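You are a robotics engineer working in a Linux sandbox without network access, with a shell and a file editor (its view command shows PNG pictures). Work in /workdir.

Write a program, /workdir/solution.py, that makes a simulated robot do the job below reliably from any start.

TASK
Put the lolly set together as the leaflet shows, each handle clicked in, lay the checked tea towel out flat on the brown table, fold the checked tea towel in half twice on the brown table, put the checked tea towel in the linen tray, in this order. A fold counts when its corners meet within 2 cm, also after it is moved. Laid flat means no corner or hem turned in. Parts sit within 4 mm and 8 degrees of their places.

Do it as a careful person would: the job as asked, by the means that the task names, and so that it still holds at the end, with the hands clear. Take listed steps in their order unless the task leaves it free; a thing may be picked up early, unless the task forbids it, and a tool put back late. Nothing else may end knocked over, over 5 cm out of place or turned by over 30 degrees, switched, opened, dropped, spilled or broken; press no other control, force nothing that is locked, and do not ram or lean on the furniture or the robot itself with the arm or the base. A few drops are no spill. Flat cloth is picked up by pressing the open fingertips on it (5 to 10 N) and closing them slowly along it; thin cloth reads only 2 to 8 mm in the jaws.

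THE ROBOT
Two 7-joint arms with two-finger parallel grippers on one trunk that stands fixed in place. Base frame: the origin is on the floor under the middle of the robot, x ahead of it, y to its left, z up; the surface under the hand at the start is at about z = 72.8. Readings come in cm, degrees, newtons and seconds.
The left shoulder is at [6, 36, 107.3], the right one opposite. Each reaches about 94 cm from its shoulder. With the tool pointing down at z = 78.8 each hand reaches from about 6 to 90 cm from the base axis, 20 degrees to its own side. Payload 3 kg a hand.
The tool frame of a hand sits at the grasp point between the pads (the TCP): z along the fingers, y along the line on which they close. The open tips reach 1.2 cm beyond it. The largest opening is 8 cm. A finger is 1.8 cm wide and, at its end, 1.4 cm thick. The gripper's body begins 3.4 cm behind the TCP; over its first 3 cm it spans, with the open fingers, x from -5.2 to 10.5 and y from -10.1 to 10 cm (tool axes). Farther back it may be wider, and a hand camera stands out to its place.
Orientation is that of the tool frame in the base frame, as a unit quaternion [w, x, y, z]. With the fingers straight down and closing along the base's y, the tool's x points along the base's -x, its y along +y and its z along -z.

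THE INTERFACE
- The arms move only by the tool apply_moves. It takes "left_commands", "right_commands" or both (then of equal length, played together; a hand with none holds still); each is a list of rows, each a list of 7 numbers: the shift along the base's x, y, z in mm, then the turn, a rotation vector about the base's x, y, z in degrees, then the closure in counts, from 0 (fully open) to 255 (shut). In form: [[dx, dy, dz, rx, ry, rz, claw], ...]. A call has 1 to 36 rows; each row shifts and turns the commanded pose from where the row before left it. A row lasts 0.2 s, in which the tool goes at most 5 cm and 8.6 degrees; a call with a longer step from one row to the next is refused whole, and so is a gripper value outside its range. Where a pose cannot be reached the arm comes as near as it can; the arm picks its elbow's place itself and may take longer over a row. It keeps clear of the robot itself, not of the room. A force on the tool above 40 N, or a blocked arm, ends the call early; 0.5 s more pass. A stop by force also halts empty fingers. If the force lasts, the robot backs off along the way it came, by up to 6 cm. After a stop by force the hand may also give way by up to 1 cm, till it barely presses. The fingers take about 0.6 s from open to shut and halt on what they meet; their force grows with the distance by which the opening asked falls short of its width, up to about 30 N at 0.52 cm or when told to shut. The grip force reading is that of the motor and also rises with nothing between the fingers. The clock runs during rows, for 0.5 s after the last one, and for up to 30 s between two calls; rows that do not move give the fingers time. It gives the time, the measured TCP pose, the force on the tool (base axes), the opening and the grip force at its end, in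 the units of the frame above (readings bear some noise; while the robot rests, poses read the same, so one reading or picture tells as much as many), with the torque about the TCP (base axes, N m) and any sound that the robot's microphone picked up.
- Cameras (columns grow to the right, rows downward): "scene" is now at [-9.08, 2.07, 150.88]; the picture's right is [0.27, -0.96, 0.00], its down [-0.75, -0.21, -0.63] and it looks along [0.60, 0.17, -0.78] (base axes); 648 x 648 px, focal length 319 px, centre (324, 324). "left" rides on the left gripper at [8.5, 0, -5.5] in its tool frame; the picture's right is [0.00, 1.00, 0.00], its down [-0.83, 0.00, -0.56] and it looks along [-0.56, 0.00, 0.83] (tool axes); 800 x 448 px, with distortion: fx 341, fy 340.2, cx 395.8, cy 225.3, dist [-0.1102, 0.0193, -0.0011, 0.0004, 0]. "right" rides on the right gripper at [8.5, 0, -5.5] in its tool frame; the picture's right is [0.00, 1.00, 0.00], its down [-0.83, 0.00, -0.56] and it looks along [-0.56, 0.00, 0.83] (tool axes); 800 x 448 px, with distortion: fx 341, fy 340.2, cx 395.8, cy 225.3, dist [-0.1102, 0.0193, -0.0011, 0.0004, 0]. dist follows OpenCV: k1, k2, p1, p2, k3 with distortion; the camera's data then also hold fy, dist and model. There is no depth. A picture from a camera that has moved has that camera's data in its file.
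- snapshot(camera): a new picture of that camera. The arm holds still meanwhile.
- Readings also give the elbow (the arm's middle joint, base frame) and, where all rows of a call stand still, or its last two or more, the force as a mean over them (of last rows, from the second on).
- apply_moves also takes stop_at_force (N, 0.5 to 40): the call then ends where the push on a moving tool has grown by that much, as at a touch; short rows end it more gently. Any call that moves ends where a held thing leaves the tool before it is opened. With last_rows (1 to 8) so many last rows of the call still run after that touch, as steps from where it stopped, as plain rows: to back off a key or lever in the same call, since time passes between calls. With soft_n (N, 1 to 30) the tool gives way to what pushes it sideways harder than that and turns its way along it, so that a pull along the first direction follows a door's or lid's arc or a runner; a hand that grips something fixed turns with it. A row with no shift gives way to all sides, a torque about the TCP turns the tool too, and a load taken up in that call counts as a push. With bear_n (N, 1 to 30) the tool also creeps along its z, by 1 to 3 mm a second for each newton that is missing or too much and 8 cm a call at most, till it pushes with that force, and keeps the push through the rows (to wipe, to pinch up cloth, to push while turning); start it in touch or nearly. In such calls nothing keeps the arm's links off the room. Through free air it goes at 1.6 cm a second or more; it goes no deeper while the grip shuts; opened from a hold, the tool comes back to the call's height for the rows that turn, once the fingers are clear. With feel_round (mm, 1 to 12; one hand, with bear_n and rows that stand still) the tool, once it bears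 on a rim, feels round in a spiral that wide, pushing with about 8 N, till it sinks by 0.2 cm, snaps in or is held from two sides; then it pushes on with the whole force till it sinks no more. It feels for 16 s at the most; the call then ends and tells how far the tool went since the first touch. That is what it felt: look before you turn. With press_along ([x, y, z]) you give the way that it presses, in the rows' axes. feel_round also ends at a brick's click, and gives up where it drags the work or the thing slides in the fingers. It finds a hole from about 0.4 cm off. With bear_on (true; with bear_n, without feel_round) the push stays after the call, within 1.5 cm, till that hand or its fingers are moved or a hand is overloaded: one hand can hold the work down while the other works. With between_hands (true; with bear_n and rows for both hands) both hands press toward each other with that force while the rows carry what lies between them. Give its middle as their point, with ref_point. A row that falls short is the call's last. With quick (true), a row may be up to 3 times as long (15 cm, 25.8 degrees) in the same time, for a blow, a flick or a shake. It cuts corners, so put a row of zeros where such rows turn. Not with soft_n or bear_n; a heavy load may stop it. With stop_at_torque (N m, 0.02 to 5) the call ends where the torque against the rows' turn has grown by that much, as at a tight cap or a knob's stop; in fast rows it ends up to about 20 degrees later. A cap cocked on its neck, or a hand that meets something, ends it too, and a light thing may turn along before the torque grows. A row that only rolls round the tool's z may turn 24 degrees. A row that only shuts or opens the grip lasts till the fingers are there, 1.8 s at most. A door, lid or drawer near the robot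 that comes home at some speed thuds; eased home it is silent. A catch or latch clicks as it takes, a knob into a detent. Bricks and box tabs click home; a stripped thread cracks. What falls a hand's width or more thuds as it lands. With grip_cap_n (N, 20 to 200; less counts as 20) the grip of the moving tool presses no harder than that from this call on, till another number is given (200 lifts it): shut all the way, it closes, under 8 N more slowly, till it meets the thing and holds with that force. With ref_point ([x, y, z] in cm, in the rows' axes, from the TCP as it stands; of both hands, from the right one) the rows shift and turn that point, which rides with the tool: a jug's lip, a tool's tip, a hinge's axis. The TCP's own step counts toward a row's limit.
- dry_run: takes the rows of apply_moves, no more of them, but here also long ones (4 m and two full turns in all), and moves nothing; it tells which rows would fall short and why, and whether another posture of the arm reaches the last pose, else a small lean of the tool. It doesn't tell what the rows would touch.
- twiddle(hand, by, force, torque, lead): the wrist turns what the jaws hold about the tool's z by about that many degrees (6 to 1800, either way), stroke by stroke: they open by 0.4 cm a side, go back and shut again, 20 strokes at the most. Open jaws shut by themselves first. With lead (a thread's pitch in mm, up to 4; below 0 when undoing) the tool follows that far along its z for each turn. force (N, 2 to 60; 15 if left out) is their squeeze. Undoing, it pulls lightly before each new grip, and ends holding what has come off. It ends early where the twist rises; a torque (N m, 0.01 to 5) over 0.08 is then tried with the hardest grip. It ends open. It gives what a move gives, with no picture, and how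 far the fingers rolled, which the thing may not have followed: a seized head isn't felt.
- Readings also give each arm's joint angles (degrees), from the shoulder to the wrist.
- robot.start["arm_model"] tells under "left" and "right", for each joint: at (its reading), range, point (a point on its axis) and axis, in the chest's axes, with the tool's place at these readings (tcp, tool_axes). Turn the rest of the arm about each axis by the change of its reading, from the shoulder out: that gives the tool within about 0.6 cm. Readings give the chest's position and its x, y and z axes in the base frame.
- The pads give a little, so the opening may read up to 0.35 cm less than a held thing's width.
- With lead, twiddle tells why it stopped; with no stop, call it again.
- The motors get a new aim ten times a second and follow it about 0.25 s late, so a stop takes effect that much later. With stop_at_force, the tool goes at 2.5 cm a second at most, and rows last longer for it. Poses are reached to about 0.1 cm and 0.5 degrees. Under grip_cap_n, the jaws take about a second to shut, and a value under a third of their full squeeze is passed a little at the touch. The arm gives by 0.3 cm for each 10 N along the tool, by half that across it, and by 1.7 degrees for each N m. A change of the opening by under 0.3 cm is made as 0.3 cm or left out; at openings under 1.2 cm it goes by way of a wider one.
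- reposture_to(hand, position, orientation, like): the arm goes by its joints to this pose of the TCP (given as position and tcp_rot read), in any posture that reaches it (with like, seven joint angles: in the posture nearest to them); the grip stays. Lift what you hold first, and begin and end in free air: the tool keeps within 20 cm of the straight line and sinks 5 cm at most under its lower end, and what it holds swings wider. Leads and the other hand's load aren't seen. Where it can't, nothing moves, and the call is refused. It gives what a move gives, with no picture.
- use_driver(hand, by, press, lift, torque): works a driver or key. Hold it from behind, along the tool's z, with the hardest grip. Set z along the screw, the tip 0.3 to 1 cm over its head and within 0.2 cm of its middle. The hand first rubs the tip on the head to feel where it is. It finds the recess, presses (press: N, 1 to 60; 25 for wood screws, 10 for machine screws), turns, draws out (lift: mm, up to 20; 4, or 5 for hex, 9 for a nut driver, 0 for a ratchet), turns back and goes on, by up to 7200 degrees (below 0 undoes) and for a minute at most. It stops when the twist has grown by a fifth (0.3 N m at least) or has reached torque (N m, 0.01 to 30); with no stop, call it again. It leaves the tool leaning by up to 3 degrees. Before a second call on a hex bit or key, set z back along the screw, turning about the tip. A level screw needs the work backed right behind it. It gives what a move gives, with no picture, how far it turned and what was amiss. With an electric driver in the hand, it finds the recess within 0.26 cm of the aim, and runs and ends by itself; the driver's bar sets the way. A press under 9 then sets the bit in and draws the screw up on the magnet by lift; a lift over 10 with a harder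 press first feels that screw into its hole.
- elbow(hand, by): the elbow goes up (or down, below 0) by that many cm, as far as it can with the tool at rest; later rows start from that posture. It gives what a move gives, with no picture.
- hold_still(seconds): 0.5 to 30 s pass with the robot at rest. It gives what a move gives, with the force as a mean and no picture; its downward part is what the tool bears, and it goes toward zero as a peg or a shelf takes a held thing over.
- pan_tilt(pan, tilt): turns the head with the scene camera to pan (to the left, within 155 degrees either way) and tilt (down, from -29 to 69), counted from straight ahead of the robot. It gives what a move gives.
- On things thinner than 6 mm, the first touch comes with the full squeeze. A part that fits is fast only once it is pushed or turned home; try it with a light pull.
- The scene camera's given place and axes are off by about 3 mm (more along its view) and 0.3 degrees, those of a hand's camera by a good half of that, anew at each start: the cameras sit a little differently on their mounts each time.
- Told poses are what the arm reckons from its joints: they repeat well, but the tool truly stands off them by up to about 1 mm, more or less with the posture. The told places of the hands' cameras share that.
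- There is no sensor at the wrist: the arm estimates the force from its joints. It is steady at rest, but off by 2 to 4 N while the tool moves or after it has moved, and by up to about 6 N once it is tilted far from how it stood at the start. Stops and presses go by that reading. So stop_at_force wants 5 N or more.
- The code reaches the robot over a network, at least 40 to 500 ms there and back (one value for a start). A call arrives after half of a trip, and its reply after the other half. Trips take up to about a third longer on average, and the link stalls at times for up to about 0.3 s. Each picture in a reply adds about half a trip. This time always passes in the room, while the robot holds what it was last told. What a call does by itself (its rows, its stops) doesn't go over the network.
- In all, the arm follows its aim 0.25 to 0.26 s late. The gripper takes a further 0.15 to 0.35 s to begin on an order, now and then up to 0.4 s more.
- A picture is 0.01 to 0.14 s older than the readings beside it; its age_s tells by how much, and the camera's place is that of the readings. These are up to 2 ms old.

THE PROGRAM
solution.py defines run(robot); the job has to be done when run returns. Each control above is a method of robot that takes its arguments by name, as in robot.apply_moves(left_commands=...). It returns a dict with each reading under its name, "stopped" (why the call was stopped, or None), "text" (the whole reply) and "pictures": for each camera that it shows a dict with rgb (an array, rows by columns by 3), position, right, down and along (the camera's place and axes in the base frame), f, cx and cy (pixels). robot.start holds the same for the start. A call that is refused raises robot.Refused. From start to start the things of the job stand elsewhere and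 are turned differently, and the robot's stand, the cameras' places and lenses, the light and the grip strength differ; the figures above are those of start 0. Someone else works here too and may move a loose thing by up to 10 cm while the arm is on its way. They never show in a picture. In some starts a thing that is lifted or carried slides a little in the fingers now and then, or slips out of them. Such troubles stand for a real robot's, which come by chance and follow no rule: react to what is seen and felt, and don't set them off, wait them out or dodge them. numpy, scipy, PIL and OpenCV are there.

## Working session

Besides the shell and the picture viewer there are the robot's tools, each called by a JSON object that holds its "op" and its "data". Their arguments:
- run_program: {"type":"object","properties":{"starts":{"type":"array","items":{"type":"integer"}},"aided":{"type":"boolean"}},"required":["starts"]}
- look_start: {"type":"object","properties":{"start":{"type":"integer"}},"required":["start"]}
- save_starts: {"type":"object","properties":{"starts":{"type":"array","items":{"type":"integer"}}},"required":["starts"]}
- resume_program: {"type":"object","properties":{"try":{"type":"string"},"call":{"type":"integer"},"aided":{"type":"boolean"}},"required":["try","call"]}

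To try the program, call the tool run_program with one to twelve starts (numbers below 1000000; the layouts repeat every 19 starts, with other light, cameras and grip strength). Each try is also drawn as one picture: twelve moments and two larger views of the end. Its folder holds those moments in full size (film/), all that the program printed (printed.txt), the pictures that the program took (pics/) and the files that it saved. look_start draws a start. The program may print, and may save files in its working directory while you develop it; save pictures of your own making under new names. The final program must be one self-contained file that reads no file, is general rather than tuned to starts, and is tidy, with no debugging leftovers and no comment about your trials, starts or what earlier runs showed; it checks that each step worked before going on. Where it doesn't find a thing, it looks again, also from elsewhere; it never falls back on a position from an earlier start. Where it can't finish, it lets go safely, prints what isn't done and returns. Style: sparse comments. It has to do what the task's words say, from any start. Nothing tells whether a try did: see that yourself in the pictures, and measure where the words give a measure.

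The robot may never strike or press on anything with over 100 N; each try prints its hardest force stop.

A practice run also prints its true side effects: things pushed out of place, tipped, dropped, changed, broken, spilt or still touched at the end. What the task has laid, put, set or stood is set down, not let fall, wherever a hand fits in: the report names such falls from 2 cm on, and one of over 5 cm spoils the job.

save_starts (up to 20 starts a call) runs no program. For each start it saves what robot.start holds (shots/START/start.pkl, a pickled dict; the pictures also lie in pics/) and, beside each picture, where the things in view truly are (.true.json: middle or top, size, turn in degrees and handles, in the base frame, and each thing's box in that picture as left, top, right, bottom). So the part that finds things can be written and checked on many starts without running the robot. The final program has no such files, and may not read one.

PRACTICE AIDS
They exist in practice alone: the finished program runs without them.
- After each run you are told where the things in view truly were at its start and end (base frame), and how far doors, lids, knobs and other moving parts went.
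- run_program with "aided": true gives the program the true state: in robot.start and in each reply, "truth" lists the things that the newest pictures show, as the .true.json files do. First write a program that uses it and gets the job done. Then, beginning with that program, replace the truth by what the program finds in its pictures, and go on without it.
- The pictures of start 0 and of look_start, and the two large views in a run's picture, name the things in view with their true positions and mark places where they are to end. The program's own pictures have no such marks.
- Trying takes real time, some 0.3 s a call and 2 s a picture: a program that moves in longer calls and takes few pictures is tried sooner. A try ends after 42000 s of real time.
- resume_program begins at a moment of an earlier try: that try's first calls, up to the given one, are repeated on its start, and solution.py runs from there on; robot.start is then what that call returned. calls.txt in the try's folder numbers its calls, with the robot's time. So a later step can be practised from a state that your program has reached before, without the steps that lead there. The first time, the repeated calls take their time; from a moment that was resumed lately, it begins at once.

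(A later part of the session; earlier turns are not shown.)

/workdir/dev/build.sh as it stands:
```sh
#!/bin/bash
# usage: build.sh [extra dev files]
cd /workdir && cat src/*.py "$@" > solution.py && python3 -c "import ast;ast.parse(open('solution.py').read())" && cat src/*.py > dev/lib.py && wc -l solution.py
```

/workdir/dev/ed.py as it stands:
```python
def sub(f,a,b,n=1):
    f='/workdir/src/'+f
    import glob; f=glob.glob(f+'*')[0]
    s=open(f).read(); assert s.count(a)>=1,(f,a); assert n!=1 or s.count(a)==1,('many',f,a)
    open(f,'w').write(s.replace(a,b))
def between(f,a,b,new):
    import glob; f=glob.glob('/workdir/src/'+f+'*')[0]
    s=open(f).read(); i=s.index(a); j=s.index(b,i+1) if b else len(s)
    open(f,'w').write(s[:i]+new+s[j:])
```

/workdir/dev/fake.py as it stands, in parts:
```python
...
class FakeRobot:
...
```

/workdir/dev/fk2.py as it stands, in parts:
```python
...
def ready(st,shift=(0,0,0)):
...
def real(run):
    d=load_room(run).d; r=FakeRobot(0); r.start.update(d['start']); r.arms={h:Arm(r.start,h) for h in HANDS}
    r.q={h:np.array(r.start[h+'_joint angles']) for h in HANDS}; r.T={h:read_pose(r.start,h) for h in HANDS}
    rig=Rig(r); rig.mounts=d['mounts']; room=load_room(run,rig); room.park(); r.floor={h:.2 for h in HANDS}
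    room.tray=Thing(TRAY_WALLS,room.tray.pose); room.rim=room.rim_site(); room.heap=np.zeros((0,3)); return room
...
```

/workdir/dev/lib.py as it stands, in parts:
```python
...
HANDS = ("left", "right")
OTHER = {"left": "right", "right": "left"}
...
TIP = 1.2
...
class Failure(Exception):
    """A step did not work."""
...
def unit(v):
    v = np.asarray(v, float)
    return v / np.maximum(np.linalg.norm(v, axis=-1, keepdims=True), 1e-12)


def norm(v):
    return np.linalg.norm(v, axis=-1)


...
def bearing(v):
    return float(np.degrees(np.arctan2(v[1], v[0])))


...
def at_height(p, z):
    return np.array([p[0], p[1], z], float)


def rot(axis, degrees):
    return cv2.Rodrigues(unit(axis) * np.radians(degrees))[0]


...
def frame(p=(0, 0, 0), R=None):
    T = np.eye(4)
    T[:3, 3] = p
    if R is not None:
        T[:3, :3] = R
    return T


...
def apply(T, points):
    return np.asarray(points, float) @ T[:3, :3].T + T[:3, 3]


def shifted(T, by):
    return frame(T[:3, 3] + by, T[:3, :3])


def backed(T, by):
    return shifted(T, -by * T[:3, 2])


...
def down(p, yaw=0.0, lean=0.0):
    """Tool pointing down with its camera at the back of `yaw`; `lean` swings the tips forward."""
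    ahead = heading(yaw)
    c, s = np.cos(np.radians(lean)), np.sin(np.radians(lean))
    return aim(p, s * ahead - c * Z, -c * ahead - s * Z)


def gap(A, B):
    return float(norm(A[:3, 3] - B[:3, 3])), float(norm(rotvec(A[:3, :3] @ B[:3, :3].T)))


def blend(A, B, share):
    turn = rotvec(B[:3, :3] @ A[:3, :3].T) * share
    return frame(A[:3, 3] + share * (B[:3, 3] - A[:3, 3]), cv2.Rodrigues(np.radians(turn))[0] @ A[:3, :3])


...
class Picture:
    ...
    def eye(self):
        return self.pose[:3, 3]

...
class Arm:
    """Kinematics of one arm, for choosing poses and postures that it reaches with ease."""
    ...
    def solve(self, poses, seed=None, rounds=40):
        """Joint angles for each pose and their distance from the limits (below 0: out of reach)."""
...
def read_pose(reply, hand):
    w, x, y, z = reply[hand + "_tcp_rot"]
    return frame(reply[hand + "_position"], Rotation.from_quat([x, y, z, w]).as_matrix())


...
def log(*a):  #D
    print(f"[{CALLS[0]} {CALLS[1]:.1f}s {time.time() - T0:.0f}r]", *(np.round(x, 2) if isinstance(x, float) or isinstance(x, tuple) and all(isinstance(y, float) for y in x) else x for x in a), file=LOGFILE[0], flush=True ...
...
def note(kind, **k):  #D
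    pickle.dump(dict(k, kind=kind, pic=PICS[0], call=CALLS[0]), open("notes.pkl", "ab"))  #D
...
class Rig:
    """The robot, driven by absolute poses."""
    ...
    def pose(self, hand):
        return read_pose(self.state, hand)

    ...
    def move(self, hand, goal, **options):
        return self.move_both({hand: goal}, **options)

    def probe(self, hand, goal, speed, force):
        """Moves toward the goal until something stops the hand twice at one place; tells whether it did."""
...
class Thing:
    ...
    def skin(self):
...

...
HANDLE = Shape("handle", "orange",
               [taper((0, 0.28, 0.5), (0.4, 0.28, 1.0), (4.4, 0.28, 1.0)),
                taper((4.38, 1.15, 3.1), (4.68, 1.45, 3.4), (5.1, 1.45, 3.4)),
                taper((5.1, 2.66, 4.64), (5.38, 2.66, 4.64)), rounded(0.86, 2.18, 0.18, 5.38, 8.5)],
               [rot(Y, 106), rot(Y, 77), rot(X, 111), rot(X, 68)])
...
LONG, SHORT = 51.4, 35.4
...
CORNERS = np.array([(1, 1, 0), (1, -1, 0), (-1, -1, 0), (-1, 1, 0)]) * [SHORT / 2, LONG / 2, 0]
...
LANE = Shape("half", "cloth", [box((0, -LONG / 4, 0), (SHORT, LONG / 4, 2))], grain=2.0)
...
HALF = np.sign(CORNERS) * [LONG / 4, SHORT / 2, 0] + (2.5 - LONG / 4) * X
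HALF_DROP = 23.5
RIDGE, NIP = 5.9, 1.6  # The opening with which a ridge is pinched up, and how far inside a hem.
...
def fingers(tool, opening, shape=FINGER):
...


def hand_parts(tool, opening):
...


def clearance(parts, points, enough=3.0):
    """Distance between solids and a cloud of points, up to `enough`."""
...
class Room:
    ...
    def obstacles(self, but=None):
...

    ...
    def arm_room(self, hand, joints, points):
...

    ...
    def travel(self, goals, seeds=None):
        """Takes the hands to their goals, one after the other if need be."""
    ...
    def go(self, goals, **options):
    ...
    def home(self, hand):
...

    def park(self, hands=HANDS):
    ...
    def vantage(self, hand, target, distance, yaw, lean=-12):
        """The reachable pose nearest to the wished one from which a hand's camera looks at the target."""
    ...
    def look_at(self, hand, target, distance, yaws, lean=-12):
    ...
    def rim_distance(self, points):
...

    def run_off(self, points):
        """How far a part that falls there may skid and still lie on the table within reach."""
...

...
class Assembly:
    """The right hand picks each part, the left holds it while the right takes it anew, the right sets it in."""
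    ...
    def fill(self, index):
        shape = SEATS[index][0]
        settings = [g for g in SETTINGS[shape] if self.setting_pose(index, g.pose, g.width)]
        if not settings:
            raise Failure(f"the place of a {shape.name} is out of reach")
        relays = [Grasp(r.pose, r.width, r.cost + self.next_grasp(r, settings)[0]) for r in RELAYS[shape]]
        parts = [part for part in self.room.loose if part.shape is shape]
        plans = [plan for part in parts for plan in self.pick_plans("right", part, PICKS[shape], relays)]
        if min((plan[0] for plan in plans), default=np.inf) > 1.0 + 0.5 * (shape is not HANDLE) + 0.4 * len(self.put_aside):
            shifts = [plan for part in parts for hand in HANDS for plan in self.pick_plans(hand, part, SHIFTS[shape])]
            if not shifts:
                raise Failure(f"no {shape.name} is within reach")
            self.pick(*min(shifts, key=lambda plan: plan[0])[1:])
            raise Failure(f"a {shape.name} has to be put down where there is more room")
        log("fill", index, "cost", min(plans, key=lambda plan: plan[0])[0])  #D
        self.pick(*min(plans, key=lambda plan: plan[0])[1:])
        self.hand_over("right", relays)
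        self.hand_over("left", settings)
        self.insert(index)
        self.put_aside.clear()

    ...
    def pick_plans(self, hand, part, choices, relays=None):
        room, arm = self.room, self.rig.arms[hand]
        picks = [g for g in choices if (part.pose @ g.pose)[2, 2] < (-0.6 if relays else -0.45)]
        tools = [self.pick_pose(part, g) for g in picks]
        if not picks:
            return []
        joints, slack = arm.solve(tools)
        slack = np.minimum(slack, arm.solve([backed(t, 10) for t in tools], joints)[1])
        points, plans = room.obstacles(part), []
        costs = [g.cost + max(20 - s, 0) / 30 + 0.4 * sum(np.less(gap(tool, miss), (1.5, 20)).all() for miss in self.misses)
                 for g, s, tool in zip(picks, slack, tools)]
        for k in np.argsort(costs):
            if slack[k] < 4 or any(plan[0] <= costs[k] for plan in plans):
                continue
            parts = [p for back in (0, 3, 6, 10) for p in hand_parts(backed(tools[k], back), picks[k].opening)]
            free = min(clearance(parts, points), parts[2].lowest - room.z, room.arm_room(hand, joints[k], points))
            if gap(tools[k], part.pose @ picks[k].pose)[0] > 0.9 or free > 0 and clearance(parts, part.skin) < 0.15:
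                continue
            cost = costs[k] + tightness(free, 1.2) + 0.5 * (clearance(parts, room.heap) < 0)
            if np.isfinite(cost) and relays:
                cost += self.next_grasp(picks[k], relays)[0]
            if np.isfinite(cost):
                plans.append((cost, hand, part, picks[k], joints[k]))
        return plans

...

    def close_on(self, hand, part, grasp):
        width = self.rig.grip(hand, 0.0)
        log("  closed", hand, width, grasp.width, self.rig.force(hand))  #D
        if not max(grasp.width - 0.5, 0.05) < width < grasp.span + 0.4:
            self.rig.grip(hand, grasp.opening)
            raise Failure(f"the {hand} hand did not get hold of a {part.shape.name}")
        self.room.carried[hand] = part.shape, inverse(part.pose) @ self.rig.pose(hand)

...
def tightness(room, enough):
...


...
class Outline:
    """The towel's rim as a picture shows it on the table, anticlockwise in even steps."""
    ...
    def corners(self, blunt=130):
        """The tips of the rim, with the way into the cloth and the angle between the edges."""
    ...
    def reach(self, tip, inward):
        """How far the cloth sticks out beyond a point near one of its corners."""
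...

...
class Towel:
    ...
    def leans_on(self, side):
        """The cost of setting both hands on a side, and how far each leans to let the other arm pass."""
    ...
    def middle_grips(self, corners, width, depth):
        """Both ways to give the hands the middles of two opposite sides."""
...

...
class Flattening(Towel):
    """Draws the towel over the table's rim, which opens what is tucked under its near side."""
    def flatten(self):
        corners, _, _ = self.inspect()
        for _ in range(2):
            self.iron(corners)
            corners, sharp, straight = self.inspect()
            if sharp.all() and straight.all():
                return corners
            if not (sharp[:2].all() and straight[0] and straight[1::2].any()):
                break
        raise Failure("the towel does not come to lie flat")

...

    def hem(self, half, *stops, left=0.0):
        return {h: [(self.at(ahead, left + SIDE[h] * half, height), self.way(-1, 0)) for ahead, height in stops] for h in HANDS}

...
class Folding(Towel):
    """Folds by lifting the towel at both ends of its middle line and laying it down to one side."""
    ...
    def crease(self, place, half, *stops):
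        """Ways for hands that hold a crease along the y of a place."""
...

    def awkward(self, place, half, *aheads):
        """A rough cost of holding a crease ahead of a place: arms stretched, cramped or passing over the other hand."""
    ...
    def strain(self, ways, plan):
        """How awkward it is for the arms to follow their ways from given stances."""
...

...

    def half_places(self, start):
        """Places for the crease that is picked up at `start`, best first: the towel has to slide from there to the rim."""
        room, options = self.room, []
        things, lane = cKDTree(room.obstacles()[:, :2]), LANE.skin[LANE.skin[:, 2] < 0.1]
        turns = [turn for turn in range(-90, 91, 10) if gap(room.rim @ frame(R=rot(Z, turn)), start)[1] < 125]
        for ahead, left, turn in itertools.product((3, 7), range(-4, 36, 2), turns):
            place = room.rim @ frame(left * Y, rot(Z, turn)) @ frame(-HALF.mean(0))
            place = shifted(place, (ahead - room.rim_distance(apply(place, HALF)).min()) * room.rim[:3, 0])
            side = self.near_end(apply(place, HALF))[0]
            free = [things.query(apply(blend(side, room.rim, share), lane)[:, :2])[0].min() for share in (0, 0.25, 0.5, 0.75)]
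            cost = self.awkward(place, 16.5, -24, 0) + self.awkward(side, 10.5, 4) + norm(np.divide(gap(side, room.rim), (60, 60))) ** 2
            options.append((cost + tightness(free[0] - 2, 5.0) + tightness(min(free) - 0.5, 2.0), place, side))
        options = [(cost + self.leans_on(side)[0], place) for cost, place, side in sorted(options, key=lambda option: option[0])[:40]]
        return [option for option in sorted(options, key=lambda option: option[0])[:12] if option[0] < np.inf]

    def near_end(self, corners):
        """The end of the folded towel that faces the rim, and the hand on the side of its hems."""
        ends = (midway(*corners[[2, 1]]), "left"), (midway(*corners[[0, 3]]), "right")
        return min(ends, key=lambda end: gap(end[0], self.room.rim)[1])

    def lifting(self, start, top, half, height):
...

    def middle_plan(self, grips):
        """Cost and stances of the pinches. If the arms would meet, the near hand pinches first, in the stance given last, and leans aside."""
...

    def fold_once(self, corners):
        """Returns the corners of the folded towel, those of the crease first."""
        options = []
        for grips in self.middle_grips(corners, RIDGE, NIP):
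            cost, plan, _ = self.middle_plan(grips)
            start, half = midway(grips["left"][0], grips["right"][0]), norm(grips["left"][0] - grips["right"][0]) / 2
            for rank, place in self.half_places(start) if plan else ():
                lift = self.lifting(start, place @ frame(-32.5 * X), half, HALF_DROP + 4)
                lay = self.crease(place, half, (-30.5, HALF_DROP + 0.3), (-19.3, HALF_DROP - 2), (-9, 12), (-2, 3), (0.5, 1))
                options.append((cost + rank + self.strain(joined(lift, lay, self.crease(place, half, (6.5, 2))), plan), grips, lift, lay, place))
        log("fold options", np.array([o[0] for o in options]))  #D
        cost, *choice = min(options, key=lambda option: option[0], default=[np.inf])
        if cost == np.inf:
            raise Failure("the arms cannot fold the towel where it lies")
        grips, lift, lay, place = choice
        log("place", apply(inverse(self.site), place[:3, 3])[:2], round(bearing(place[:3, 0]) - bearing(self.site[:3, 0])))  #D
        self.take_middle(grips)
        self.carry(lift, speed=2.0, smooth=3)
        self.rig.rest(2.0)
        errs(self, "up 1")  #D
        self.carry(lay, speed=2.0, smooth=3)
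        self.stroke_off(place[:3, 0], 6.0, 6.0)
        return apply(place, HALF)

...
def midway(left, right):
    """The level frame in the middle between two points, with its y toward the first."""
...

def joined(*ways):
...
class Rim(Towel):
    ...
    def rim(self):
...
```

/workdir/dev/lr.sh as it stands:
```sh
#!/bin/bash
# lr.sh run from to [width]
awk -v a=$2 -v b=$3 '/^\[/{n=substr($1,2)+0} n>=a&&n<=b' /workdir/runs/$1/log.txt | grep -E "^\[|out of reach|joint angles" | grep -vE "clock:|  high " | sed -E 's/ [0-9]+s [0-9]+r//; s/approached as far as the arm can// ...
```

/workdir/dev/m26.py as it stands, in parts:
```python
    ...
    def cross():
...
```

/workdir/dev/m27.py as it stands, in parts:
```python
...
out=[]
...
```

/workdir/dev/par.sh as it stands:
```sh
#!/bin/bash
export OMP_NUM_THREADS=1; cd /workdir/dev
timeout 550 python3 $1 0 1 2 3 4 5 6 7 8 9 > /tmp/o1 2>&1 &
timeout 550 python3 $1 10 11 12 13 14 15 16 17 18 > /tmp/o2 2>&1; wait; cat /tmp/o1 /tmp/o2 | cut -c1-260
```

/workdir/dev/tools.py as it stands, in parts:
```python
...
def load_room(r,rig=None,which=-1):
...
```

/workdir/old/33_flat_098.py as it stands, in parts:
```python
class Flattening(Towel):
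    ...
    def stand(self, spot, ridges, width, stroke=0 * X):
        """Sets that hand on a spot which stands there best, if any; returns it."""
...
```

```bash
cd /workdir && dev/lr.sh 123_start92 637 680 230
```

```text
[637 1387.2s 2584r] measured 12.7,14.0 0.3,-19.1 -23.3,-10.4 -10.5,23.9 sides [35.3  25.18 36.6  25.23] lacks [-0.84 -0.24  0.1   0.86] | -23.4,-10.4,0.6 -10.6,23.0,0.4 -9.2,23.7,0.1 -22.8,-9.4,0.4 0.51 tcp
[637 1387.2s 2584r] FOLD1 [-0.05  1.28 -0.45] [0.17 0.85] | -23.4,-10.4,0.6 -10.6,23.0,0.4 -9.2,23.7,0.1 -22.8,-9.4,0.4 03:1.2(0.6,1.0,-0.2) 12:1.5(1.3,0.6,-0.3) [6.02, 6.02]
[637 1387.2s 2584r] LEANS [-20, 0]
[639 1393.4s 2588r]   posture right 1 [   8   48   18   84  -17   51 -122] [ 1  0 -1  0  1  0  0] [0.  0.1]
[641 1393.4s 2590r] below [-23.33 -10.42   0.63 -19.02] | -23.4,-10.4,0.6 -10.6,23.0,0.4 -9.2,23.7,0.1 -22.8,-9.4,0.4 03:1.2(0.6,1.0,-0.2) 12:1.5(1.3,0.6,-0.3) [0.0, 0.0]
[644 1401.7s 2608r] pressed 0.82 | -23.4,-10.4,0.6 -10.6,23.0,0.4 -9.2,23.7,0.1 -22.8,-9.4,0.4 03:1.2(0.6,1.0,-0.2) 12:1.5(1.3,0.6,-0.3) [0.0, 0.0]
[647 1405.7s 2614r] SMOOTHED -23.4,-10.4,0.6 -10.6,23.0,0.4 -9.2,23.7,0.1 -22.8,-9.4,0.3 03:1.2(0.6,1.0,-0.3) 12:1.5(1.3,0.6,-0.3) [0.0, 0.0]
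[655 1425.5s 2692r] at rim -27.4,5.1,-5.1 4.4,6.2,0.4 5.6,5.2,0.1 -26.7,5.2,-3.6 03:1.7(0.7,0.2,1.5) 12:1.6(1.2,-1.0,-0.3) [0.0, 0.0]
[657 1429.2s 2699r]   posture right 1 [ 52   4 -24 130  -8  39 -41] [ 11   0 -11   0   1   0  -1] [0.1 0.1]
[661 1438.0s 2705r]   round [  12. -158.   19.] [ -10. -111.   28.]
[664 1444.0s 2719r] under 40 40 -27.6,3.7,-4.4 4.1,6.2,0.3 5.6,5.2,0.1 -26.3,2.9,-3.7 03:1.7(1.3,-0.9,0.7) 12:1.9(1.5,-1.0,-0.2) [7.98, 8.0]
[668 1451.0s 2750r] shut -27.0,3.2,-1.6 2.7,6.3,0.3 4.7,5.1,0.1 -26.1,3.3,-1.0 03:1.1(0.9,0.1,0.6) 12:2.3(1.9,-1.2,-0.2) [0.35, 0.29]
[678 1474.1s 2877r] TROUBLE a corner of the towel is not where it should be -12.3,1.1,8.7 -15.0,8.4,0.1 -17.1,7.7,0.2 -11.8,0.9,9.1 0.27 tcp [-10.6   1.6  10.5] [-13.9 -19.2  10.5]
[680 1477.9s 2891r]   posture right 2 [ 57  26 -33 133 -33   7 -13] [ 0  0  0  0 -1  0  1] [0.  0.3]
```

```bash
cd /workdir/dev && cat > t56.py <<'EOF'
from m27 import *
import re,glob
for d in sorted(glob.glob('/workdir/runs/11[789]_start*')+glob.glob('/workdir/runs/123_start*')+['/workdir/runs/114_start47']):
    run=d.split('/')[-1]
    L=open(d+'/log.txt').read().split('\n')
    ps=[i for i,l in enumerate(L) if '] place' in l]
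    if not ps: continue
    try: room=real(run)
    except Exception as e: continue
    F=Folding(room); res=[]
    for i in ps:
        v=[float(x) for x in re.findall(r'-?\d+\.?\d*',L[i].split('place')[1])]
        place=F.site@frame((v[0],v[1],0),rot(Z,v[2]))
        side=F.near_end(apply(place,HALF))[0]; goal=room.rim@frame(-2.5*X); mid=blend(side,goal,.5)
        push=[(apply(goal,s*LONG/4*Y)-apply(side,s*LONG/4*Y))@mid[:3,0] for s in (1,-1)]
        ar=[l for l in L[i:i+25] if '] at rim' in l][:1]; fo=[l for l in L[i:i+25] if '] FOLD1' in l][:1]
        e=lambda l: ' '.join(re.findall(r'\d\d:(\d\.\d)',l[0])) if l else '-'
        z=min(float(p.split(',')[2]) for p in ar[0].split('at rim')[1].split()[:4]) if ar and 'unseen' not in ar[0] else 0
        res.append('t%d push %.0f [%s>%s z%.1f]'%(v[2],max(push),e(fo),e(ar),z))
    print(run,*res)
EOF
OMP_NUM_THREADS=1 python3 t56.py | sort -k4,4n | cut -c1-140
```

```text
123_start110 t74 push -9 [0.9 0.8>0.8 0.8 z0.1]
117_start63 t-64 push -7 [0.9 1.5>1.0 1.5 z-0.6]
117_start74 t-60 push -7 [0.5 1.4>0.6 1.4 z-0.6]
119_start93 t-63 push -7 [1.2 1.0>1.4 1.0 z-0.8]
119_start98 t-59 push -7 [0.7 0.6>0.7 0.6 z-0.0]
123_start108 t-60 push -7 [1.1 0.7>0.8 0.8 z-0.1]
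123_start120 t-63 push -7 [0.7 1.0>0.6 1.0 z-0.3]
117_start58 t72 push -6 [0.8 1.1>0.8 1.1 z-0.8] t72 push -6 [0.7 0.8>0.5 0.7 z-0.8]
117_start65 t-74 push -6 [0.7 2.2>- z0.0] t-75 push -7 [1.9 5.7>- z0.0]
117_start75 t69 push -6 [0.5 0.7>1.1 0.7 z-1.2]
118_start84 t-72 push -6 [1.0 0.4>1.1 1.0 z-1.3]
119_start101 t-63 push -6 [1.3 1.5>1.3 1.5 z-0.4] t-63 push -7 [1.7 3.3>- z0.0] t-63 push -7 [1.0 1.3>1.0 1.8 z-1.5]
119_start81 t90 push -6 [0.7 1.3>0.6 1.4 z-0.8]
119_start94 t69 push -6 [0.3 0.6>0.7 0.5 z-1.2]
123_start107 t71 push -6 [1.0 1.9>1.0 2.1 z-0.9]
123_start118 t71 push -6 [0.6 0.6>1.1 0.6 z-1.1]
123_start124 t-60 push -6 [0.5 1.3>0.4 1.3 z-1.2] t-60 push -6 [1.8 1.0>2.5 1.0 z-0.7]
117_start60 t-51 push -5 [2.2 2.9>- z0.0] t-51 push -5 [2.4 1.9>- z0.0]
117_start61 t70 push -5 [0.5 0.5>0.6 0.6 z-1.3]
117_start64 t59 push -5 [0.8 0.7>0.9 0.7 z-1.1]
117_start73 t84 push -5 [0.9 1.2>0.9 1.2 z-0.6] t81 push -5 [1.5 2.8>1.6 2.7 z-0.8]
118_start80 t69 push -5 [1.4 0.9>1.5 0.9 z-1.0]
118_start86 t-60 push -5 [1.2 1.6>1.2 1.9 z-1.1]
118_start87 t-60 push -5 [1.4 0.9>1.3 1.1 z-0.7]
118_start89 t-45 push -5 [1.3 0.5>1.4 0.5 z-0.8]
119_start103 t-74 push -5 [3.1 1.9>- z0.0] t-75 push -6 [0.4 1.5>0.4 1.4 z-1.2]
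119_start95 t-45 push -5 [0.6 1.0>0.6 1.0 z-1.3]
119_start97 t-73 push -5 [0.9 0.6>1.0 0.9 z-1.0]
123_start106 t-59 push -5 [3.1 1.2>3.0 1.2 z-0.7]
123_start109 t60 push -5 [0.7 0.9>0.6 0.8 z-1.1]
117_start69 t74 push -4 [1.1 1.0>1.1 1.4 z0.0]
117_start72 t70 push -4 [0.7 0.7>1.1 0.8 z-0.9] t69 push -5 [1.1 1.6>1.0 1.6 z-0.4]
118_start76 t-44 push -4 [1.0 1.0>1.0 1.2 z-0.8]
118_start79 t-49 push -4 [1.5 1.4>1.4 1.4 z-0.6]
118_start85 t-60 push -4 [0.6 0.5>0.6 0.4 z0.0] t-60 push -4 [0.7 0.8>0.7 0.9 z-1.0]
118_start90 t60 push -4 [1.1 3.2>1.1 3.7 z-0.4]
119_start104 t-45 push -4 [1.4 0.9>1.4 0.9 z-0.7] t-45 push -3 [1.2 0.7>1.4 0.8 z-0.9]
123_start48 t-58 push -4 [0.8 0.9>0.9 1.4 z-1.3]
123_start121 t58 push -3 [1.1 0.6>1.1 0.9 z-0.9]
119_start96 t-34 push -2 [0.5 1.5>0.6 1.5 z-1.0]
114_start47 t-30 push 2 [1.5 2.1>1.6 1.5 z-1.7]
119_start92 t-24 push 6 [1.2 1.8>- z0.0] t-24 push 6 [0.9 0.6>0.9 0.6 z-3.8] t-24 push 6 [0.9 0.3>- z0.0]
123_start92 t-19 push 6 [1.2 1.5>1.7 1.6 z-5.1] t-19 push 6 [4.0 1.8>- z0.0] t-19 push 6 [->- z0.0]
```

```bash
cd /workdir/dev && cat > e.py <<'EOF'
from ed import *
between('34','    def half_places(','    def near_end','''    def half_places(self, start):
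        """Places for the crease that is picked up at `start`, best first: the towel has to be pulled from there to the rim."""
        room, options = self.room, []
        things, lane = cKDTree(room.obstacles()[:, :2]), LANE.skin[LANE.skin[:, 2] < 0.1]
        turns = [turn for turn in range(-90, 91, 10) if gap(room.rim @ frame(R=rot(Z, turn)), start)[1] < 125]
        for ahead, left, turn in itertools.product((0.5, 3, 7), range(-4, 36, 2), turns):
            place = room.rim @ frame(left * Y, rot(Z, turn)) @ frame(-HALF.mean(0))
            place = shifted(place, (ahead - room.rim_distance(apply(place, HALF)).min()) * room.rim[:3, 0])
            side, ends = self.near_end(apply(place, HALF))[0], np.outer((1, -1), LONG / 4 * Y)
            free = [things.query(apply(blend(side, room.rim, share), lane)[:, :2])[0].min() for share in (0, 0.25, 0.5, 0.75)]
            push = np.max((apply(room.rim, ends) - apply(side, ends)) @ unit(side[:3, 0] + room.rim[:3, 0]))
            cost = self.awkward(place, 16.5, -24, 0) + self.awkward(side, 10.5, 4) + 2 * (ahead < 3)
            cost += norm(np.divide(gap(side, room.rim), (60, 60))) ** 2 + max(push - 1.5, 0) ** 2 / 3
            options.append((cost + tightness(free[0] - 2, 5.0) + tightness(min(free) - 0.5, 2.0), place, side))
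        for cost, place, side in sorted((option for option in options if option[0] < np.inf), key=lambda option: option[0])[:200]:
            yield cost + self.leans_on(side)[0], place

''')
between('34','    def fold_once(','        grips, lift, lay, place = choice','''    def fold_plans(self, grips):
        cost, plan, _ = self.middle_plan(grips)
        start, half = midway(grips["left"][0], grips["right"][0]), norm(grips["left"][0] - grips["right"][0]) / 2
        for rank, place in self.half_places(start) if plan else ():
            lift = self.lifting(start, place @ frame(-32.5 * X), half, HALF_DROP + 4)
            lay = self.crease(place, half, (-30.5, HALF_DROP + 0.3), (-19.3, HALF_DROP - 2), (-9, 12), (-2, 3), (0.5, 1))
            if rank < np.inf:
                rank += self.strain(joined(lift, lay, self.crease(place, half, (6.5, 2))), plan)
            if rank < np.inf:
                yield cost + rank, grips, lift, lay, place

    def fold_once(self, corners):
        """Returns the corners of the folded towel, those of the crease first."""
        options = [plan for grips in self.middle_grips(corners, RIDGE, NIP) for plan in itertools.islice(self.fold_plans(grips), 14)]
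        log("fold options", np.array([o[0] for o in options]))  #D
        if not options:
            raise Failure("the arms cannot fold the towel where it lies")
''')
sub('34','        grips, lift, lay, place = choice\n','        _, grips, lift, lay, place = min(options, key=lambda option: option[0])\n')
EOF
python3 e.py && ./build.sh && sed -i 's/^    for cost,p in F.half_places.*$//' t47.py && export OMP_NUM_THREADS=1 && (time python3 t47.py 123_start92:610 123_start92:880 > /tmp/o1 2>&1 &  time python3 t47.py 114_start47:9999 119_start96:9999 119_start92:1100 > /tmp/o2 2>&1; wait; sleep 20; cat /tmp/o1 /tmp/o2)
```

```text
3048 solution.py
Still running in the background as job /tmp/bash_jobs.1000/70e4a184431e (pid 1461).
real	6m51.929s
user	6m44.765s
sys	0m1.520s
```

```bash
sleep 45; cat /tmp/o1 /tmp/o2
```

```text
[ 87.78  29.35  82.3  -21.86  47.17 -17.36  52.3   33.28]
123_start92 3.2 [(25, 0), (17, 0)] -96.80579468297456
123_start92 inf None 83.19420531702545
fold options [11.87 14.02 14.14 16.23 17.99 18.12 19.86]
place [5.92 2.69] -19
. ASIDE['fold_once'] (17,0)
[ 87.61  30.58  82.51 -20.77  47.32 -16.97  52.49  34.17]
123_start92 3.0 [(25, 0), (17, 0)] -96.00000000000001
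123_start92 inf None 84.00000000000003
fold options [11.59 13.74 13.86 15.95 17.71 17.85 19.59]
place [5.92 2.69] -19
. ASIDE['fold_once'] (17,0)
[ 85.35  15.08  66.76 -14.88  44.83  -1.59  64.23  28.96]
114_start47 4.2 [(40, 0), (0, 0)] -122.2542667192042
114_start47 0.1 [(6, 0), (0, 0)] 57.74573328079584
fold options [7.41 7.7  7.7  7.82 7.61 8.01 7.8  7.84 7.81 7.86 7.98 8.08 8.34 8.43 2.29 2.58 2.4  2.59 2.64 2.61 2.74 2.77 2.86 3.14 3.45 3.71 3.49 3.51]
place [10.65 -2.96] -40
(6,0)
[89.64 20.08 65.48 -7.81 45.92  8.77 69.55 36.3 ]
119_start96 inf None -129.6105881817523
119_start96 inf None 50.38941181824771
fold options []
the arms cannot fold the towel where it lies['fold_once2674']
[ 87.86  29.14  82.09 -21.94  47.11 -17.96  52.37  33.07]
119_start92 3.2 [(25, 0), (17, 0)] -96.40405380609866
119_start92 inf None 83.59594619390134
fold options [11.99 14.05 14.17 16.23 17.97 18.15 19.83 23.71]
place [5.92 2.69] -19
. ASIDE['fold_once'] (17,0)
```

```bash
cd /workdir/dev && cat t51.py && python3 t51.py 118 119 123 | cut -c1-200
```

```text
import sys,re,glob,numpy as np
def cs(s):
    m=re.findall(r'(-?[\d.]+),(-?[\d.]+),(-?[\d.]+)(?![\d.]*\))',s.split('|')[-1]); return np.array(m[:4],float)
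for r in sys.argv[1:]:
  for d in sorted(glob.glob(f'/workdir/runs/{r}_start*')):
    row=None
    for l in open(d+'/log.txt'):
        m=re.match(r'\[(\d+) \S+ (\d+)r\]\s+(.*)',l)
        if not m: continue
        n,t,s=m.groups(); w=s.split()
        if w[0]=='SHEET': flat=cs(s)
        elif w[0]=='FOLD1':
            c=cs(s)
            if len(c)<4 or len(flat)<4: continue
            up=[0,1] if c[0,2]+c[1,2]>c[2,2]+c[3,2] else [3,2]; lo=[3-k for k in up]
            o=np.argsort(c[up,0]); up=np.array(up)[o]; lo=np.array(lo)[o]
            row='%s c%s up z %s lo z %s F1 %s'%(d.split('/')[-1].replace('start',''),n,flat[up,2],flat[lo,2],np.linalg.norm(c[up]-c[lo],axis=1).round(1))
        elif w[0]=='PACKET' and row:
            c=cs(s); D=c[:,None]-c
            if len(c)==4: row+=' | P %.1f/%.1f z%.1f'%(np.linalg.norm(D,axis=2).max(),np.linalg.norm(D[...,:2],axis=2).max(),np.ptp(c[:,2]))
        elif w[0] in('TROUBLE','SUCCESS') and row: print(row); row=None
118_76 c502 up z [1.2 0.1] lo z [0.1 0.1] F1 [1.  1.1] | P 1.7/1.3 z1.5 | P 1.9/1.1 z1.8
118_79 c620 up z [1.4 0.2] lo z [0.6 0.6] F1 [1.4 1.5] | P 1.7/1.3 z1.4 | P 1.4/1.1 z1.1
118_80 c643 up z [1.7 0.6] lo z [0.5 0.2] F1 [1.4 0.9] | P 1.9/0.9 z1.8
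118_84 c537 up z [0.1 0.1] lo z [0.2 0.4] F1 [0.4 1. ] | P 1.3/1.3 z0.5 | P 0.7/0.7 z0.5
118_85 c565 up z [0.2 0. ] lo z [0. 0.] F1 [0.6 0.5]
118_85 c819 up z [0. 0.] lo z [0.1 0.2] F1 [0.8 0.7] | P 2.0/1.6 z1.5 | P 1.5/1.4 z0.8
118_86 c835 up z [0.7 0.1] lo z [0.2 0.1] F1 [1.7 1.2]
118_87 c621 up z [0.7 0.6] lo z [0.4 0.4] F1 [0.9 1.4] | P 1.6/1.6 z1.1 | P 2.1/2.1 z0.8
118_89 c535 up z [0.1 0.7] lo z [0.1 0.1] F1 [0.5 1.3] | P 1.3/1.3 z0.3 | P 1.4/1.4 z0.5
118_90 c805 up z [2.3 0. ] lo z [0.1 0. ] F1 [3.2 1. ] | P 2.6/1.9 z1.9 | P 3.1/1.4 z2.9
119_101 c560 up z [0.  0.3] lo z [0.  0.7] F1 [1.3 1.5] | P 1.8/1.7 z0.7 | P 1.6/1.6 z0.9
119_101 c981 up z [0.  0.3] lo z [0.  0.1] F1 [3.2 1.8]
119_103 c539 up z [0.2 0. ] lo z [0.5 0.2] F1 [2.  3.1]
119_103 c773 up z [0. 1.] lo z [0.5 1.5] F1 [0.4 1.5] | P 1.4/1.4 z0.7 | P 1.2/1.1 z0.8
119_104 c493 up z [0.6 0.2] lo z [0.2 0.2] F1 [1.4 1. ] | P 1.3/1.3 z0.8
119_104 c795 up z [0.5 0.2] lo z [0.2 0.3] F1 [1.1 0.7] | P 1.3/1.3 z0.7 | P 1.2/1.2 z0.8
119_81 c682 up z [0. 0.] lo z [0. 0.] F1 [1.3 0.7] | P 1.3/1.3 z0.3
119_92 c649 up z [0.1 0.1] lo z [-0.2  0.2] F1 [1.1 1.8]
119_92 c885 up z [-0.6  0.1] lo z [1.  0.4] F1 [0.6 0.9]
119_92 c1111 up z [-0.9  0.2] lo z [0.9 0.6] F1 [0.3 0.8]
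119_93 c685 up z [0.8 0.3] lo z [0.9 0.5] F1 [1.2 1.1] | P 1.7/1.4 z1.4 | P 1.5/1.4 z1.1
119_94 c596 up z [0.1 0.3] lo z [0.6 0.3] F1 [0.4 0.6] | P 1.1/1.1 z0.6 | P 1.0/0.9 z0.6
119_95 c658 up z [0.  0.2] lo z [0.  0.2] F1 [0.7 1. ] | P 1.3/1.2 z0.5 | P 1.0/1.0 z0.4
119_96 c597 up z [0.2 0.4] lo z [0. 0.] F1 [0.5 1.5] | P 1.9/1.8 z0.8 | P 2.3/2.3 z0.3
119_97 c529 up z [0.1 0.1] lo z [0.2 0.1] F1 [0.6 0.9] | P 1.7/0.9 z1.5 | P 1.6/1.0 z1.3
119_98 c708 up z [0.1 0.2] lo z [0.1 0.4] F1 [0.5 0.8] | P 1.3/1.2 z0.9 | P 1.8/1.7 z0.4
123_106 c596 up z [0.6 0.5] lo z [1.6 0.1] F1 [3.2 1.2] | P 2.7/1.9 z2.3 | P 2.6/2.4 z1.0
123_107 c623 up z [1.5 0.1] lo z [0.6 0.1] F1 [1.9 1. ] | P 2.1/1.3 z1.7 | P 2.0/1.2 z1.6
123_108 c646 up z [1.3 0.2] lo z [0.  0.1] F1 [1.1 0.7] | P 2.2/1.1 z1.9 | P 2.0/1.1 z1.8
123_109 c733 up z [0. 0.] lo z [0.2 0.6] F1 [0.7 0.9] | P 1.1/0.8 z0.9 | P 0.9/0.7 z0.6
123_110 c575 up z [0.7 0.4] lo z [0.1 0.1] F1 [0.9 0.9] | P 1.5/0.9 z1.4 | P 1.7/0.9 z1.5
123_118 c527 up z [0.1 0.1] lo z [0.5 0.3] F1 [0.6 0.6] | P 0.9/0.8 z0.7 | P 0.8/0.7 z0.5
123_120 c567 up z [0.3 0. ] lo z [0. 0.] F1 [0.6 1.1] | P 1.2/1.1 z1.0 | P 1.6/1.3 z1.2
123_121 c527 up z [0.  0.1] lo z [0.1 0.5] F1 [0.5 1.1] | P 1.4/1.4 z0.7 | P 1.4/1.2 z0.8
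123_124 c695 up z [0.  0.2] lo z [1.  0.8] F1 [0.6 1.4]
123_124 c956 up z [0.  0.1] lo z [0.6 0.9] F1 [1.8 0.9]
123_48 c612 up z [0.5 0. ] lo z [0.7 0. ] F1 [0.9 0.8] | P 1.7/1.5 z1.1
123_92 c637 up z [-0.1  0.2] lo z [0.2 0.2] F1 [1.2 1.6]
123_92 c909 up z [0.7 0.1] lo z [0.8 0.4] F1 [1.8 3.9]
```

```bash
cd /workdir/dev && cat > e.py <<'EOF'
from ed import *
sub('33','''            if sharp.all() and straight.all():
                return corners
''','''            if sharp.all() and straight.all():
                self.check_tips(corners)
                return corners
''')
sub('33','''    def hem(self, half''','''    def check_tips(self, corners):
        """Seen low along the near hem, a corner that stands up seems to lie farther out."""
        room, heights = self.room, [0.0]
        for hand, (tip, other) in zip(HANDS, (corners[[2, 3]], corners[[3, 2]])):
            room.park([OTHER[hand]])
            for picture in room.look_at(hand, tip, 28, [bearing(tip - other)], lean=29):
                back = at_height(picture.eye, room.z) - tip
                beyond = Outline(room, picture, 0.0).reach(tip - 2.5 * unit(back), unit(back)) + 2.5
                heights.append(beyond / (norm(back) + beyond) * (picture.eye[2] - room.z))
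                own = np.array([c for t in self.rig.robot.truth if t["name"] == "checked tea towel" for c in t["own_corners"]] or [tip])  #D
                own = own[np.argmin(norm(own - tip))]; note("tip", tip=tip, own=own, z=room.z, table=room.table.pose)  #D
                log("TIP", hand, heights[-1], "true", own - tip, "eye", picture.eye - tip); heights[-1] = own[2] - room.z - 0.1  #D
        if max(heights) > 1.0 + room.leeway:
            raise Failure("a corner of the towel stands up")

    def hem(self, half''')
EOF
python3 e.py && ./build.sh && cat > m33.py <<'EOF'
from m27 import *
for st in map(int,sys.argv[1:]):
  res=[]
  for sh in (-4,5):
    room=ready(st,(sh,0,0)); F=Flattening(room); c=apply(F.site,CORNERS+(F.near+SHORT/2)*X); out.clear()
    for hand,(tip,other) in zip(HANDS,(c[[2,3]],c[[3,2]])):
        try:
            room.park([OTHER[hand]]); p=room.vantage(hand,tip,28,bearing(tip-other),29)
            room.travel({hand:p}); e=(p@room.rig.mounts[hand])[:3,3]
            res.append('%.0f,%.0f,%.0f'%tuple((e-tip)@F.site[:3,:3]))
        except Exception as x: res.append(repr(x))
    room.park(); res+=out+['|']
  print(st,*res,flush=True)
EOF
./par.sh m33.py
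```

```text
3064 solution.py
0 -0,25,13 0,-25,13 | -0,25,13 0,-25,13 |
1 -0,25,13 0,-25,13 | -0,25,13 0,-25,13 |
2 -0,25,13 0,-25,13 | -0,25,13 0,-25,13 |
3 0,25,13 -0,-25,13 | 0,25,13 -0,-25,13 |
4 -0,25,13 -0,-25,13 | -0,25,13 -0,-25,13 |
5 -0,25,13 0,-25,13 | -0,25,13 0,-25,13 |
6 0,25,13 0,-25,13 | 0,25,13 0,-25,13 |
7 0,25,13 0,-25,13 | -0,25,13 0,-25,13 |
8 0,25,13 -0,-25,13 | 0,25,13 -0,-25,13 |
9 0,25,13 -0,-25,13 | 0,25,13 -0,-25,13 |
10 -0,20,10 0,-25,13 | -0,25,13 0,-25,13 |
11 -0,25,13 0,-25,13 | -0,25,13 0,-25,13 |
12 -0,25,13 0,-25,13 | -0,25,13 0,-25,13 |
13 0,25,13 0,-25,13 | 0,25,13 0,-25,13 |
14 0,25,13 -0,-25,13 | 0,25,13 -0,-25,13 |
15 0,25,13 -0,-25,13 | 0,25,13 -0,-25,13 |
16 -0,25,13 -0,-25,13 | -0,25,13 -0,-25,13 |
17 -0,25,13 0,-25,13 | -0,25,13 0,-25,13 |
18 0,25,13 -0,-25,13 | 0,25,13 -0,-25,13 |
```

```bash
cd /workdir && dev/lr.sh 123_start119 340 420 200 | head -40; ls runs/123_start119/ | head -50 | tr '\n' ' '; sed -n 1,60p dev/fake.py | cut -c1-220
```

```text
[342 693.1s 789r]   watch right 0.72 [-0.04 -0.1   0.03] [ 0.1   2.97 -0.36]
[345 699.8s 795r]   closed left 0.3 0.3 [-1.7  0.9  0.5]
[347 703.5s 803r]   meet left 0.0 [ 52.   -20.     8.61] rim 20 [0.  0.  6.8] [ 0.  0. -1.]
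[350 713.7s 815r]   posture left 2 [ 15  55  31  99 115  37  -5] [-2  0  2  0 -1 -1 -1] [0.1 0. ]
[353 715.5s 823r]   watch left 0.7 [ 0.11 -0.05 -0.03] [ 0.2   0.27 -0.18]
[356 722.1s 830r]   closed right 0.9 0.9 [-1.3  0.3  0.3]
[360 733.0s 844r]   watch right 0.77 [ 0.18 -0.06  0.09] [-0.05 -1.13 -0.08]
[360 733.0s 844r]   stand 0.94 [-0.06 -0.08  0.  ] 0.04
[362 734.8s 847r]   watch right 0.75 [ 0.03  0.01 -0.04] [ 0.14 -1.87 -0.09]
[362 734.8s 847r]   stand 0.95 [-0.01  0.01  0.  ] 0.02
[364 739.6s 851r]   in [ 0.04 -0.07  0.36] [-0.3  1.   0.1] False
[365 744.1s 858r]   home [ 0.15 -0.06 -0.07] [-1.   0.4  1.8] heard: snap 
[367 747.4s 867r] TROUBLE no handle is within reach
[379 770.7s 882r]   posture right 1 [ -8 -19  24 130  18  75  53] [-1  0  1  0  0  0  0] [0.  0.3]
[380 770.7s 887r] stock [4, 3, 2, 1, 0] s[ 66.4 -15.6]0 b[ 62. -36.]0 f[ 41.6 -22. ]180 h[ 60.6 -17. ]106 72.27
[380 770.7s 887r]   lean 4 1.49
[380 770.7s 887r]   lean 3 1.77
[380 770.7s 888r]   lean 2 3.46
[380 770.7s 895r] TROUBLE no handle is within reach
[386 784.8s 903r]   posture right 2 [  7 -48 -24 143 -15  62  -8] [0 0 0 0 0 0 0] [0.  0.3]
[392 793.2s 911r]   posture right 1 [-12 -26  21 135  10  82   4] [-1  0  1  0  0  0  0] [0.  0.4]
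[395 795.8s 915r] stock [4, 3, 2, 1, 0] s[ 66.4 -15.6]0 b[ 62. -36.]0 f[ 41.6 -22. ]180 h[ 60.6 -17. ]106 72.27
[395 795.8s 915r]   lean 4 1.7
[395 795.8s 915r]   lean 3 2.34
[395 795.8s 915r]   lean 2 4.0
[395 795.8s 917r] TROUBLE no handle is within reach
[400 808.4s 924r]   posture right 1 [  0 -46 -19 144  -9  62 -12] [0 0 0 0 0 0 0] [0.  0.2]
[406 816.7s 931r]   posture right 1 [-13 -26  22 135  11  81   3] [0 0 0 0 0 0 0] [0.  0.1]
[409 819.3s 935r] stock [4, 3, 2, 1, 0] s[ 66.4 -15.6]0 b[ 62. -36.]0 f[ 41.6 -22. ]180 h[ 60.6 -17. ]106 72.27
[409 819.3s 935r]   lean 4 1.69
[409 819.3s 935r]   lean 3 2.0
[409 819.3s 935r]   lean 2 3.6
[409 819.3s 937r] TROUBLE no handle is within reach
[414 831.9s 944r]   posture right 1 [  0 -46 -19 144 -10  61 -12] [0 0 0 0 0 0 0] [0.1 0.3]
[420 840.2s 951r]   posture right 1 [-13 -26  22 135  11  82   3] [0 0 0 0 0 0 0] [0.1 0.4]
calls.txt film film.png log.txt notes.pkl pics printed.txt room128.pkl room236.pkl room24.pkl room263.pkl room331.pkl room380.pkl room395.pkl room409.pkl room423.pkl room437.pkl room451.pkl room465.pkl room479.pkl room493.pkl room507.pkl room521.pkl room535.pkl room549.pkl room563.pkl room577.pkl room591.pkl room605.pkl room619.pkl solution.py from tools import *
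import lib
class FakeRobot:
    class Refused(Exception): pass
    def __init__(s,st):
        s.start=pickle.load(open(f'/workdir/shots/{st}/start.pkl','rb')); s.arms={h:Arm(s.start,h) for h in HANDS}
        s.q={h:np.array(s.start[h+'_joint angles']) for h in HANDS}; s.T={h:read_pose(s.start,h) for h in HANDS}; s.w={h:8 for h in HANDS}; s.t=0; s.floor={h:0 for h in HANDS}; s.rep=0
    def snapshot(s,camera): return s.start
    def reply(s):
        r=dict(stopped=None,text='',clock=s.t); lib.CALLS[1]=s.t
        for h in HANDS:
            x,y,z,w=Rotation.from_matrix(s.T[h][:3,:3]).as_quat()
            r.update({h+'_position':s.T[h][:3,3],h+'_tcp_rot':[w,x,y,z],h+'_gripper_width':max(s.w[h],s.floor[h]),h+'_wrist_force':[0,0,0],h+'_finger_force':20,h+'_joint angles':s.q[h]})
        return r
    def follow(s,h,T,q,n=14):
        a=s.arms[h]
        for _ in range(n):
            p,R,pts,ax=(x[0] for x in a.forward(q))
            e=np.concatenate([(T[:3,3]-p)/40,cv2.Rodrigues(T[:3,:3]@R.T)[0][:,0]])
            if np.abs(e).max()<5e-4: break
            J=np.concatenate([np.cross(ax,p-pts)/40,ax],1).T
            for _ in range(2):
                d=np.degrees(J.T@np.linalg.solve(J@J.T+2e-4*np.eye(6),e))
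                stuck=(q<=a.low)&(d<0)|(q>=a.high)&(d>0)|(np.arange(7)==3)&(q<=26)&(d<0)
                if not stuck.any(): break
                J=J*~stuck
            q=np.clip(q+d/max(1,np.abs(d).max()/8),np.maximum(a.low,[-999]*3+[26]+[-999]*3),a.high)
        return q
    def apply_moves(s,**k):
        hs=[h for h in HANDS if h+'_commands' in k]; n=len(k[hs[0]+'_commands']); text=''; s.calls+=1
        for i in range(n):
            for h in hs:
                r=k[h+'_commands'][i]; s.w[h]=8*(1-r[6]/255)
                if not any(r[:6]): continue
                s.T[h]=frame(s.T[h][:3,3]+np.array(r[:3])/10,cv2.Rodrigues(np.radians(r[3:6]))[0]@s.T[h][:3,:3])
                s.q[h]=s.follow(h,s.T[h],s.q[h]); T=s.arms[h].tool_at(s.q[h])
                if norm(T[:3,3]-s.T[h][:3,3])>.3 or np.abs(T-s.T[h])[:3,:3].max()>.04: s.T[h]=T; text+=f'{h} hand out of reach'
            s.watch and s.watch()
            if text: break
        s.t+=.2*n+.8; return dict(s.reply(),text=text)
    calls=0; watch=None
    def reposture_to(s,hand,position,orientation,like):
        T=read_pose({hand+'_position':position,hand+'_tcp_rot':orientation},hand); q=s.follow(hand,T,np.array(like),30)
        if gap(s.arms[hand].tool_at(q),T)[0]>.3: raise s.Refused
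        s.q[hand],s.T[hand]=q,T; s.t+=1.2; s.rep+=1; return s.reply()
    def hold_still(s,seconds): return s.reply()
def fake_room(st):
    rig=Rig(FakeRobot(st)); room=load_room(f'01[45]_start{st}',rig); room.park(); return room
```

```bash
cd /workdir/dev && cat > e.py <<'EOF'
from ed import *
sub('22','''            if not shifts:
                raise Failure(f"no {shape.name} is within reach")
''','''            if not shifts:
                self.nudge(parts)
                raise Failure(f"no {shape.name} lay where a hand gets round it")
''')
sub('22','''    def close_on(self, hand, part, grasp):''','''    def nudges(self, part):
        """Ways to push a part into the open: cost, hand, its joints and the tool's poses before and after."""
        room, others, points = self.room, self.room.things(part), self.room.obstacles(part)
        for way in map(heading, range(0, 360, 15)):
            now, *later = (clearance(others, part.skin + length * way, 5.0) for length in (0, 1.5, 3, 5, 7))
            if min(later) < min(now, 0.8) - 0.4 or room.run_off(part.skin + 7 * way).min() < 6:
                continue
            offsets = part.skin - part.middle
            behind = 2.2 - np.min(offsets[np.abs(offsets @ np.cross(Z, way)) < 2] @ way)
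            tools = [backed(down(part.middle - behind * way, yaw, lean), TIP) for yaw in range(0, 360, 30) for lean in (0, 25, -25)]
            tools = [shifted(tool, (max(room.z, part.lowest) + 0.3 - fingers(tool, 0)[0].lowest) * Z) for tool in tools]
            ends = [shifted(tool, (behind + 4) * way) for tool in tools]
            for hand, arm in self.rig.arms.items():
                joints, slack = arm.solve(tools)
                for k in np.flatnonzero(np.minimum(slack, arm.solve(ends, joints)[1]) > 10):
                    sweep = [backed(tools[k], 4), *np.linspace(tools[k], ends[k], 5)]
                    free = min(clearance([p for tool in sweep for p in hand_parts(tool, 0)], points),
                               clearance(hand_parts(tools[k], 0), part.skin) + 0.3, room.arm_room(hand, joints[k], points))
                    yield tightness(free, 1.0) - later[-1] / 3 + 2 * self.missed(tools[k]), hand, joints[k], tools[k], ends[k]

    def nudge(self, parts):
        """Pushes one of the parts with the shut fingertips."""
        room, rig = self.room, self.rig
        plans = [plan for part in parts for plan in self.nudges(part) if plan[0] < np.inf]
        if plans:
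            _, hand, joints, start, end = min(plans, key=lambda plan: plan[0])
            log("NUDGE", hand, _, start[:3, 3], end[:3, 3], start[:3, 2], len(plans))  #D
            self.misses.append(start)
            rig.asked[hand] = 0.0
            room.travel({hand: backed(start, 10), OTHER[hand]: room.home(OTHER[hand])}, {hand: joints})
            if not rig.probe(hand, start, 0.5, 8):
                rig.move(hand, end, speed=0.4, stop_at_force=7)
            room.go({hand: backed(shifted(rig.pose(hand), 0.1 * (start - end)[:3, 3]), 10)}, speed=1.0)

    def missed(self, tool):
        return sum(np.less(gap(tool, miss), (1.5, 20)).all() for miss in self.misses)

    def close_on(self, hand, part, grasp):''')
sub('22','''        costs = [g.cost + max(20 - s, 0) / 30 + 0.4 * sum(np.less(gap(tool, miss), (1.5, 20)).all() for miss in self.misses)
                 for g, s, tool in zip(picks, slack, tools)]
''','''        costs = [g.cost + max(20 - s, 0) / 30 + 0.4 * self.missed(tool) for g, s, tool in zip(picks, slack, tools)]
''')
EOF
python3 e.py && ./build.sh && grep -n "def load_room" -A14 tools.py && cat > t57.py <<'EOF'
from m27 import *
lib.log=print
run='123_start119'; d=load_room(run).d; r=FakeRobot(0); r.start.update(d['start']); r.arms={h:Arm(r.start,h) for h in HANDS}
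r.q={h:np.array(r.start[h+'_joint angles']) for h in HANDS}; r.T={h:read_pose(r.start,h) for h in HANDS}
rig=Rig(r); rig.mounts=d['mounts']; room=load_room(run,rig); room.park()
A=Assembly(room); parts=[p for p in room.loose if p.shape is HANDLE]; t0=time.time()
print(parts[0].middle, parts[0].pose[:3,2], room.stand.middle, room.stand.pose[:3,0])
A.nudge(parts); print(time.time()-t0)
EOF
OMP_NUM_THREADS=1 python3 t57.py; python3 v15.py 900 123_119:380:r
```

```text
3101 solution.py
55:def load_room(r,rig=None,which=-1):
56-    f=sorted(glob.glob(rundir(r)+'/room*.pkl'),key=lambda f:int(f.split('room')[-1][:-4]))[which]
57-    d=pickle.load(open(f,'rb')); room=Room(rig); t=lambda x:None if x is None else Thing(SH[x[0]],x[1])
58-    for k in ("table","tray","leaflet","stand","block"): setattr(room,k,t(d[k]))
59-    room.loose=[t(x) for x in d['loose']]; room.seated={k:t(x) for k,x in d['seated'].items()}; room.heap=d['heap']; room.d=d
60-    return room
61-def run_pic(r,f,room,opening=1.5):
62-    if isinstance(f,int): f=glob.glob(rundir(r)+f'/pics/{f:03d}_*.png')[0]
63-    p=load(f); p.file=os.path.basename(f)
64-    if p.camera!='scene':
65-        p.tool=p.told@inverse(room.d['mounts'][p.camera]); p.pose=p.told@room.d['errors'][p.camera]; p.opening=opening
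66-    return p
67-def survey_pics(r,room):
68-    fs=sorted(glob.glob(rundir(r)+'/pics/*.png')); k=max(i for i,f in enumerate(fs) if 'scene' in f)
69-    return run_pic(r,fs[k],room),[run_pic(r,f,room) for f in fs[k+1:]]
  posture left 1 [  1 -46 -19 144 -10  61 -12] [0 0 0 0 0 0 0] [0. 0.]
[ 60.63 -17.04  73.86] [ 0.32 -0.91 -0.28] [ 66.4  -15.61  74.37] [0.17 0.99 0.  ]
3.899247407913208
```

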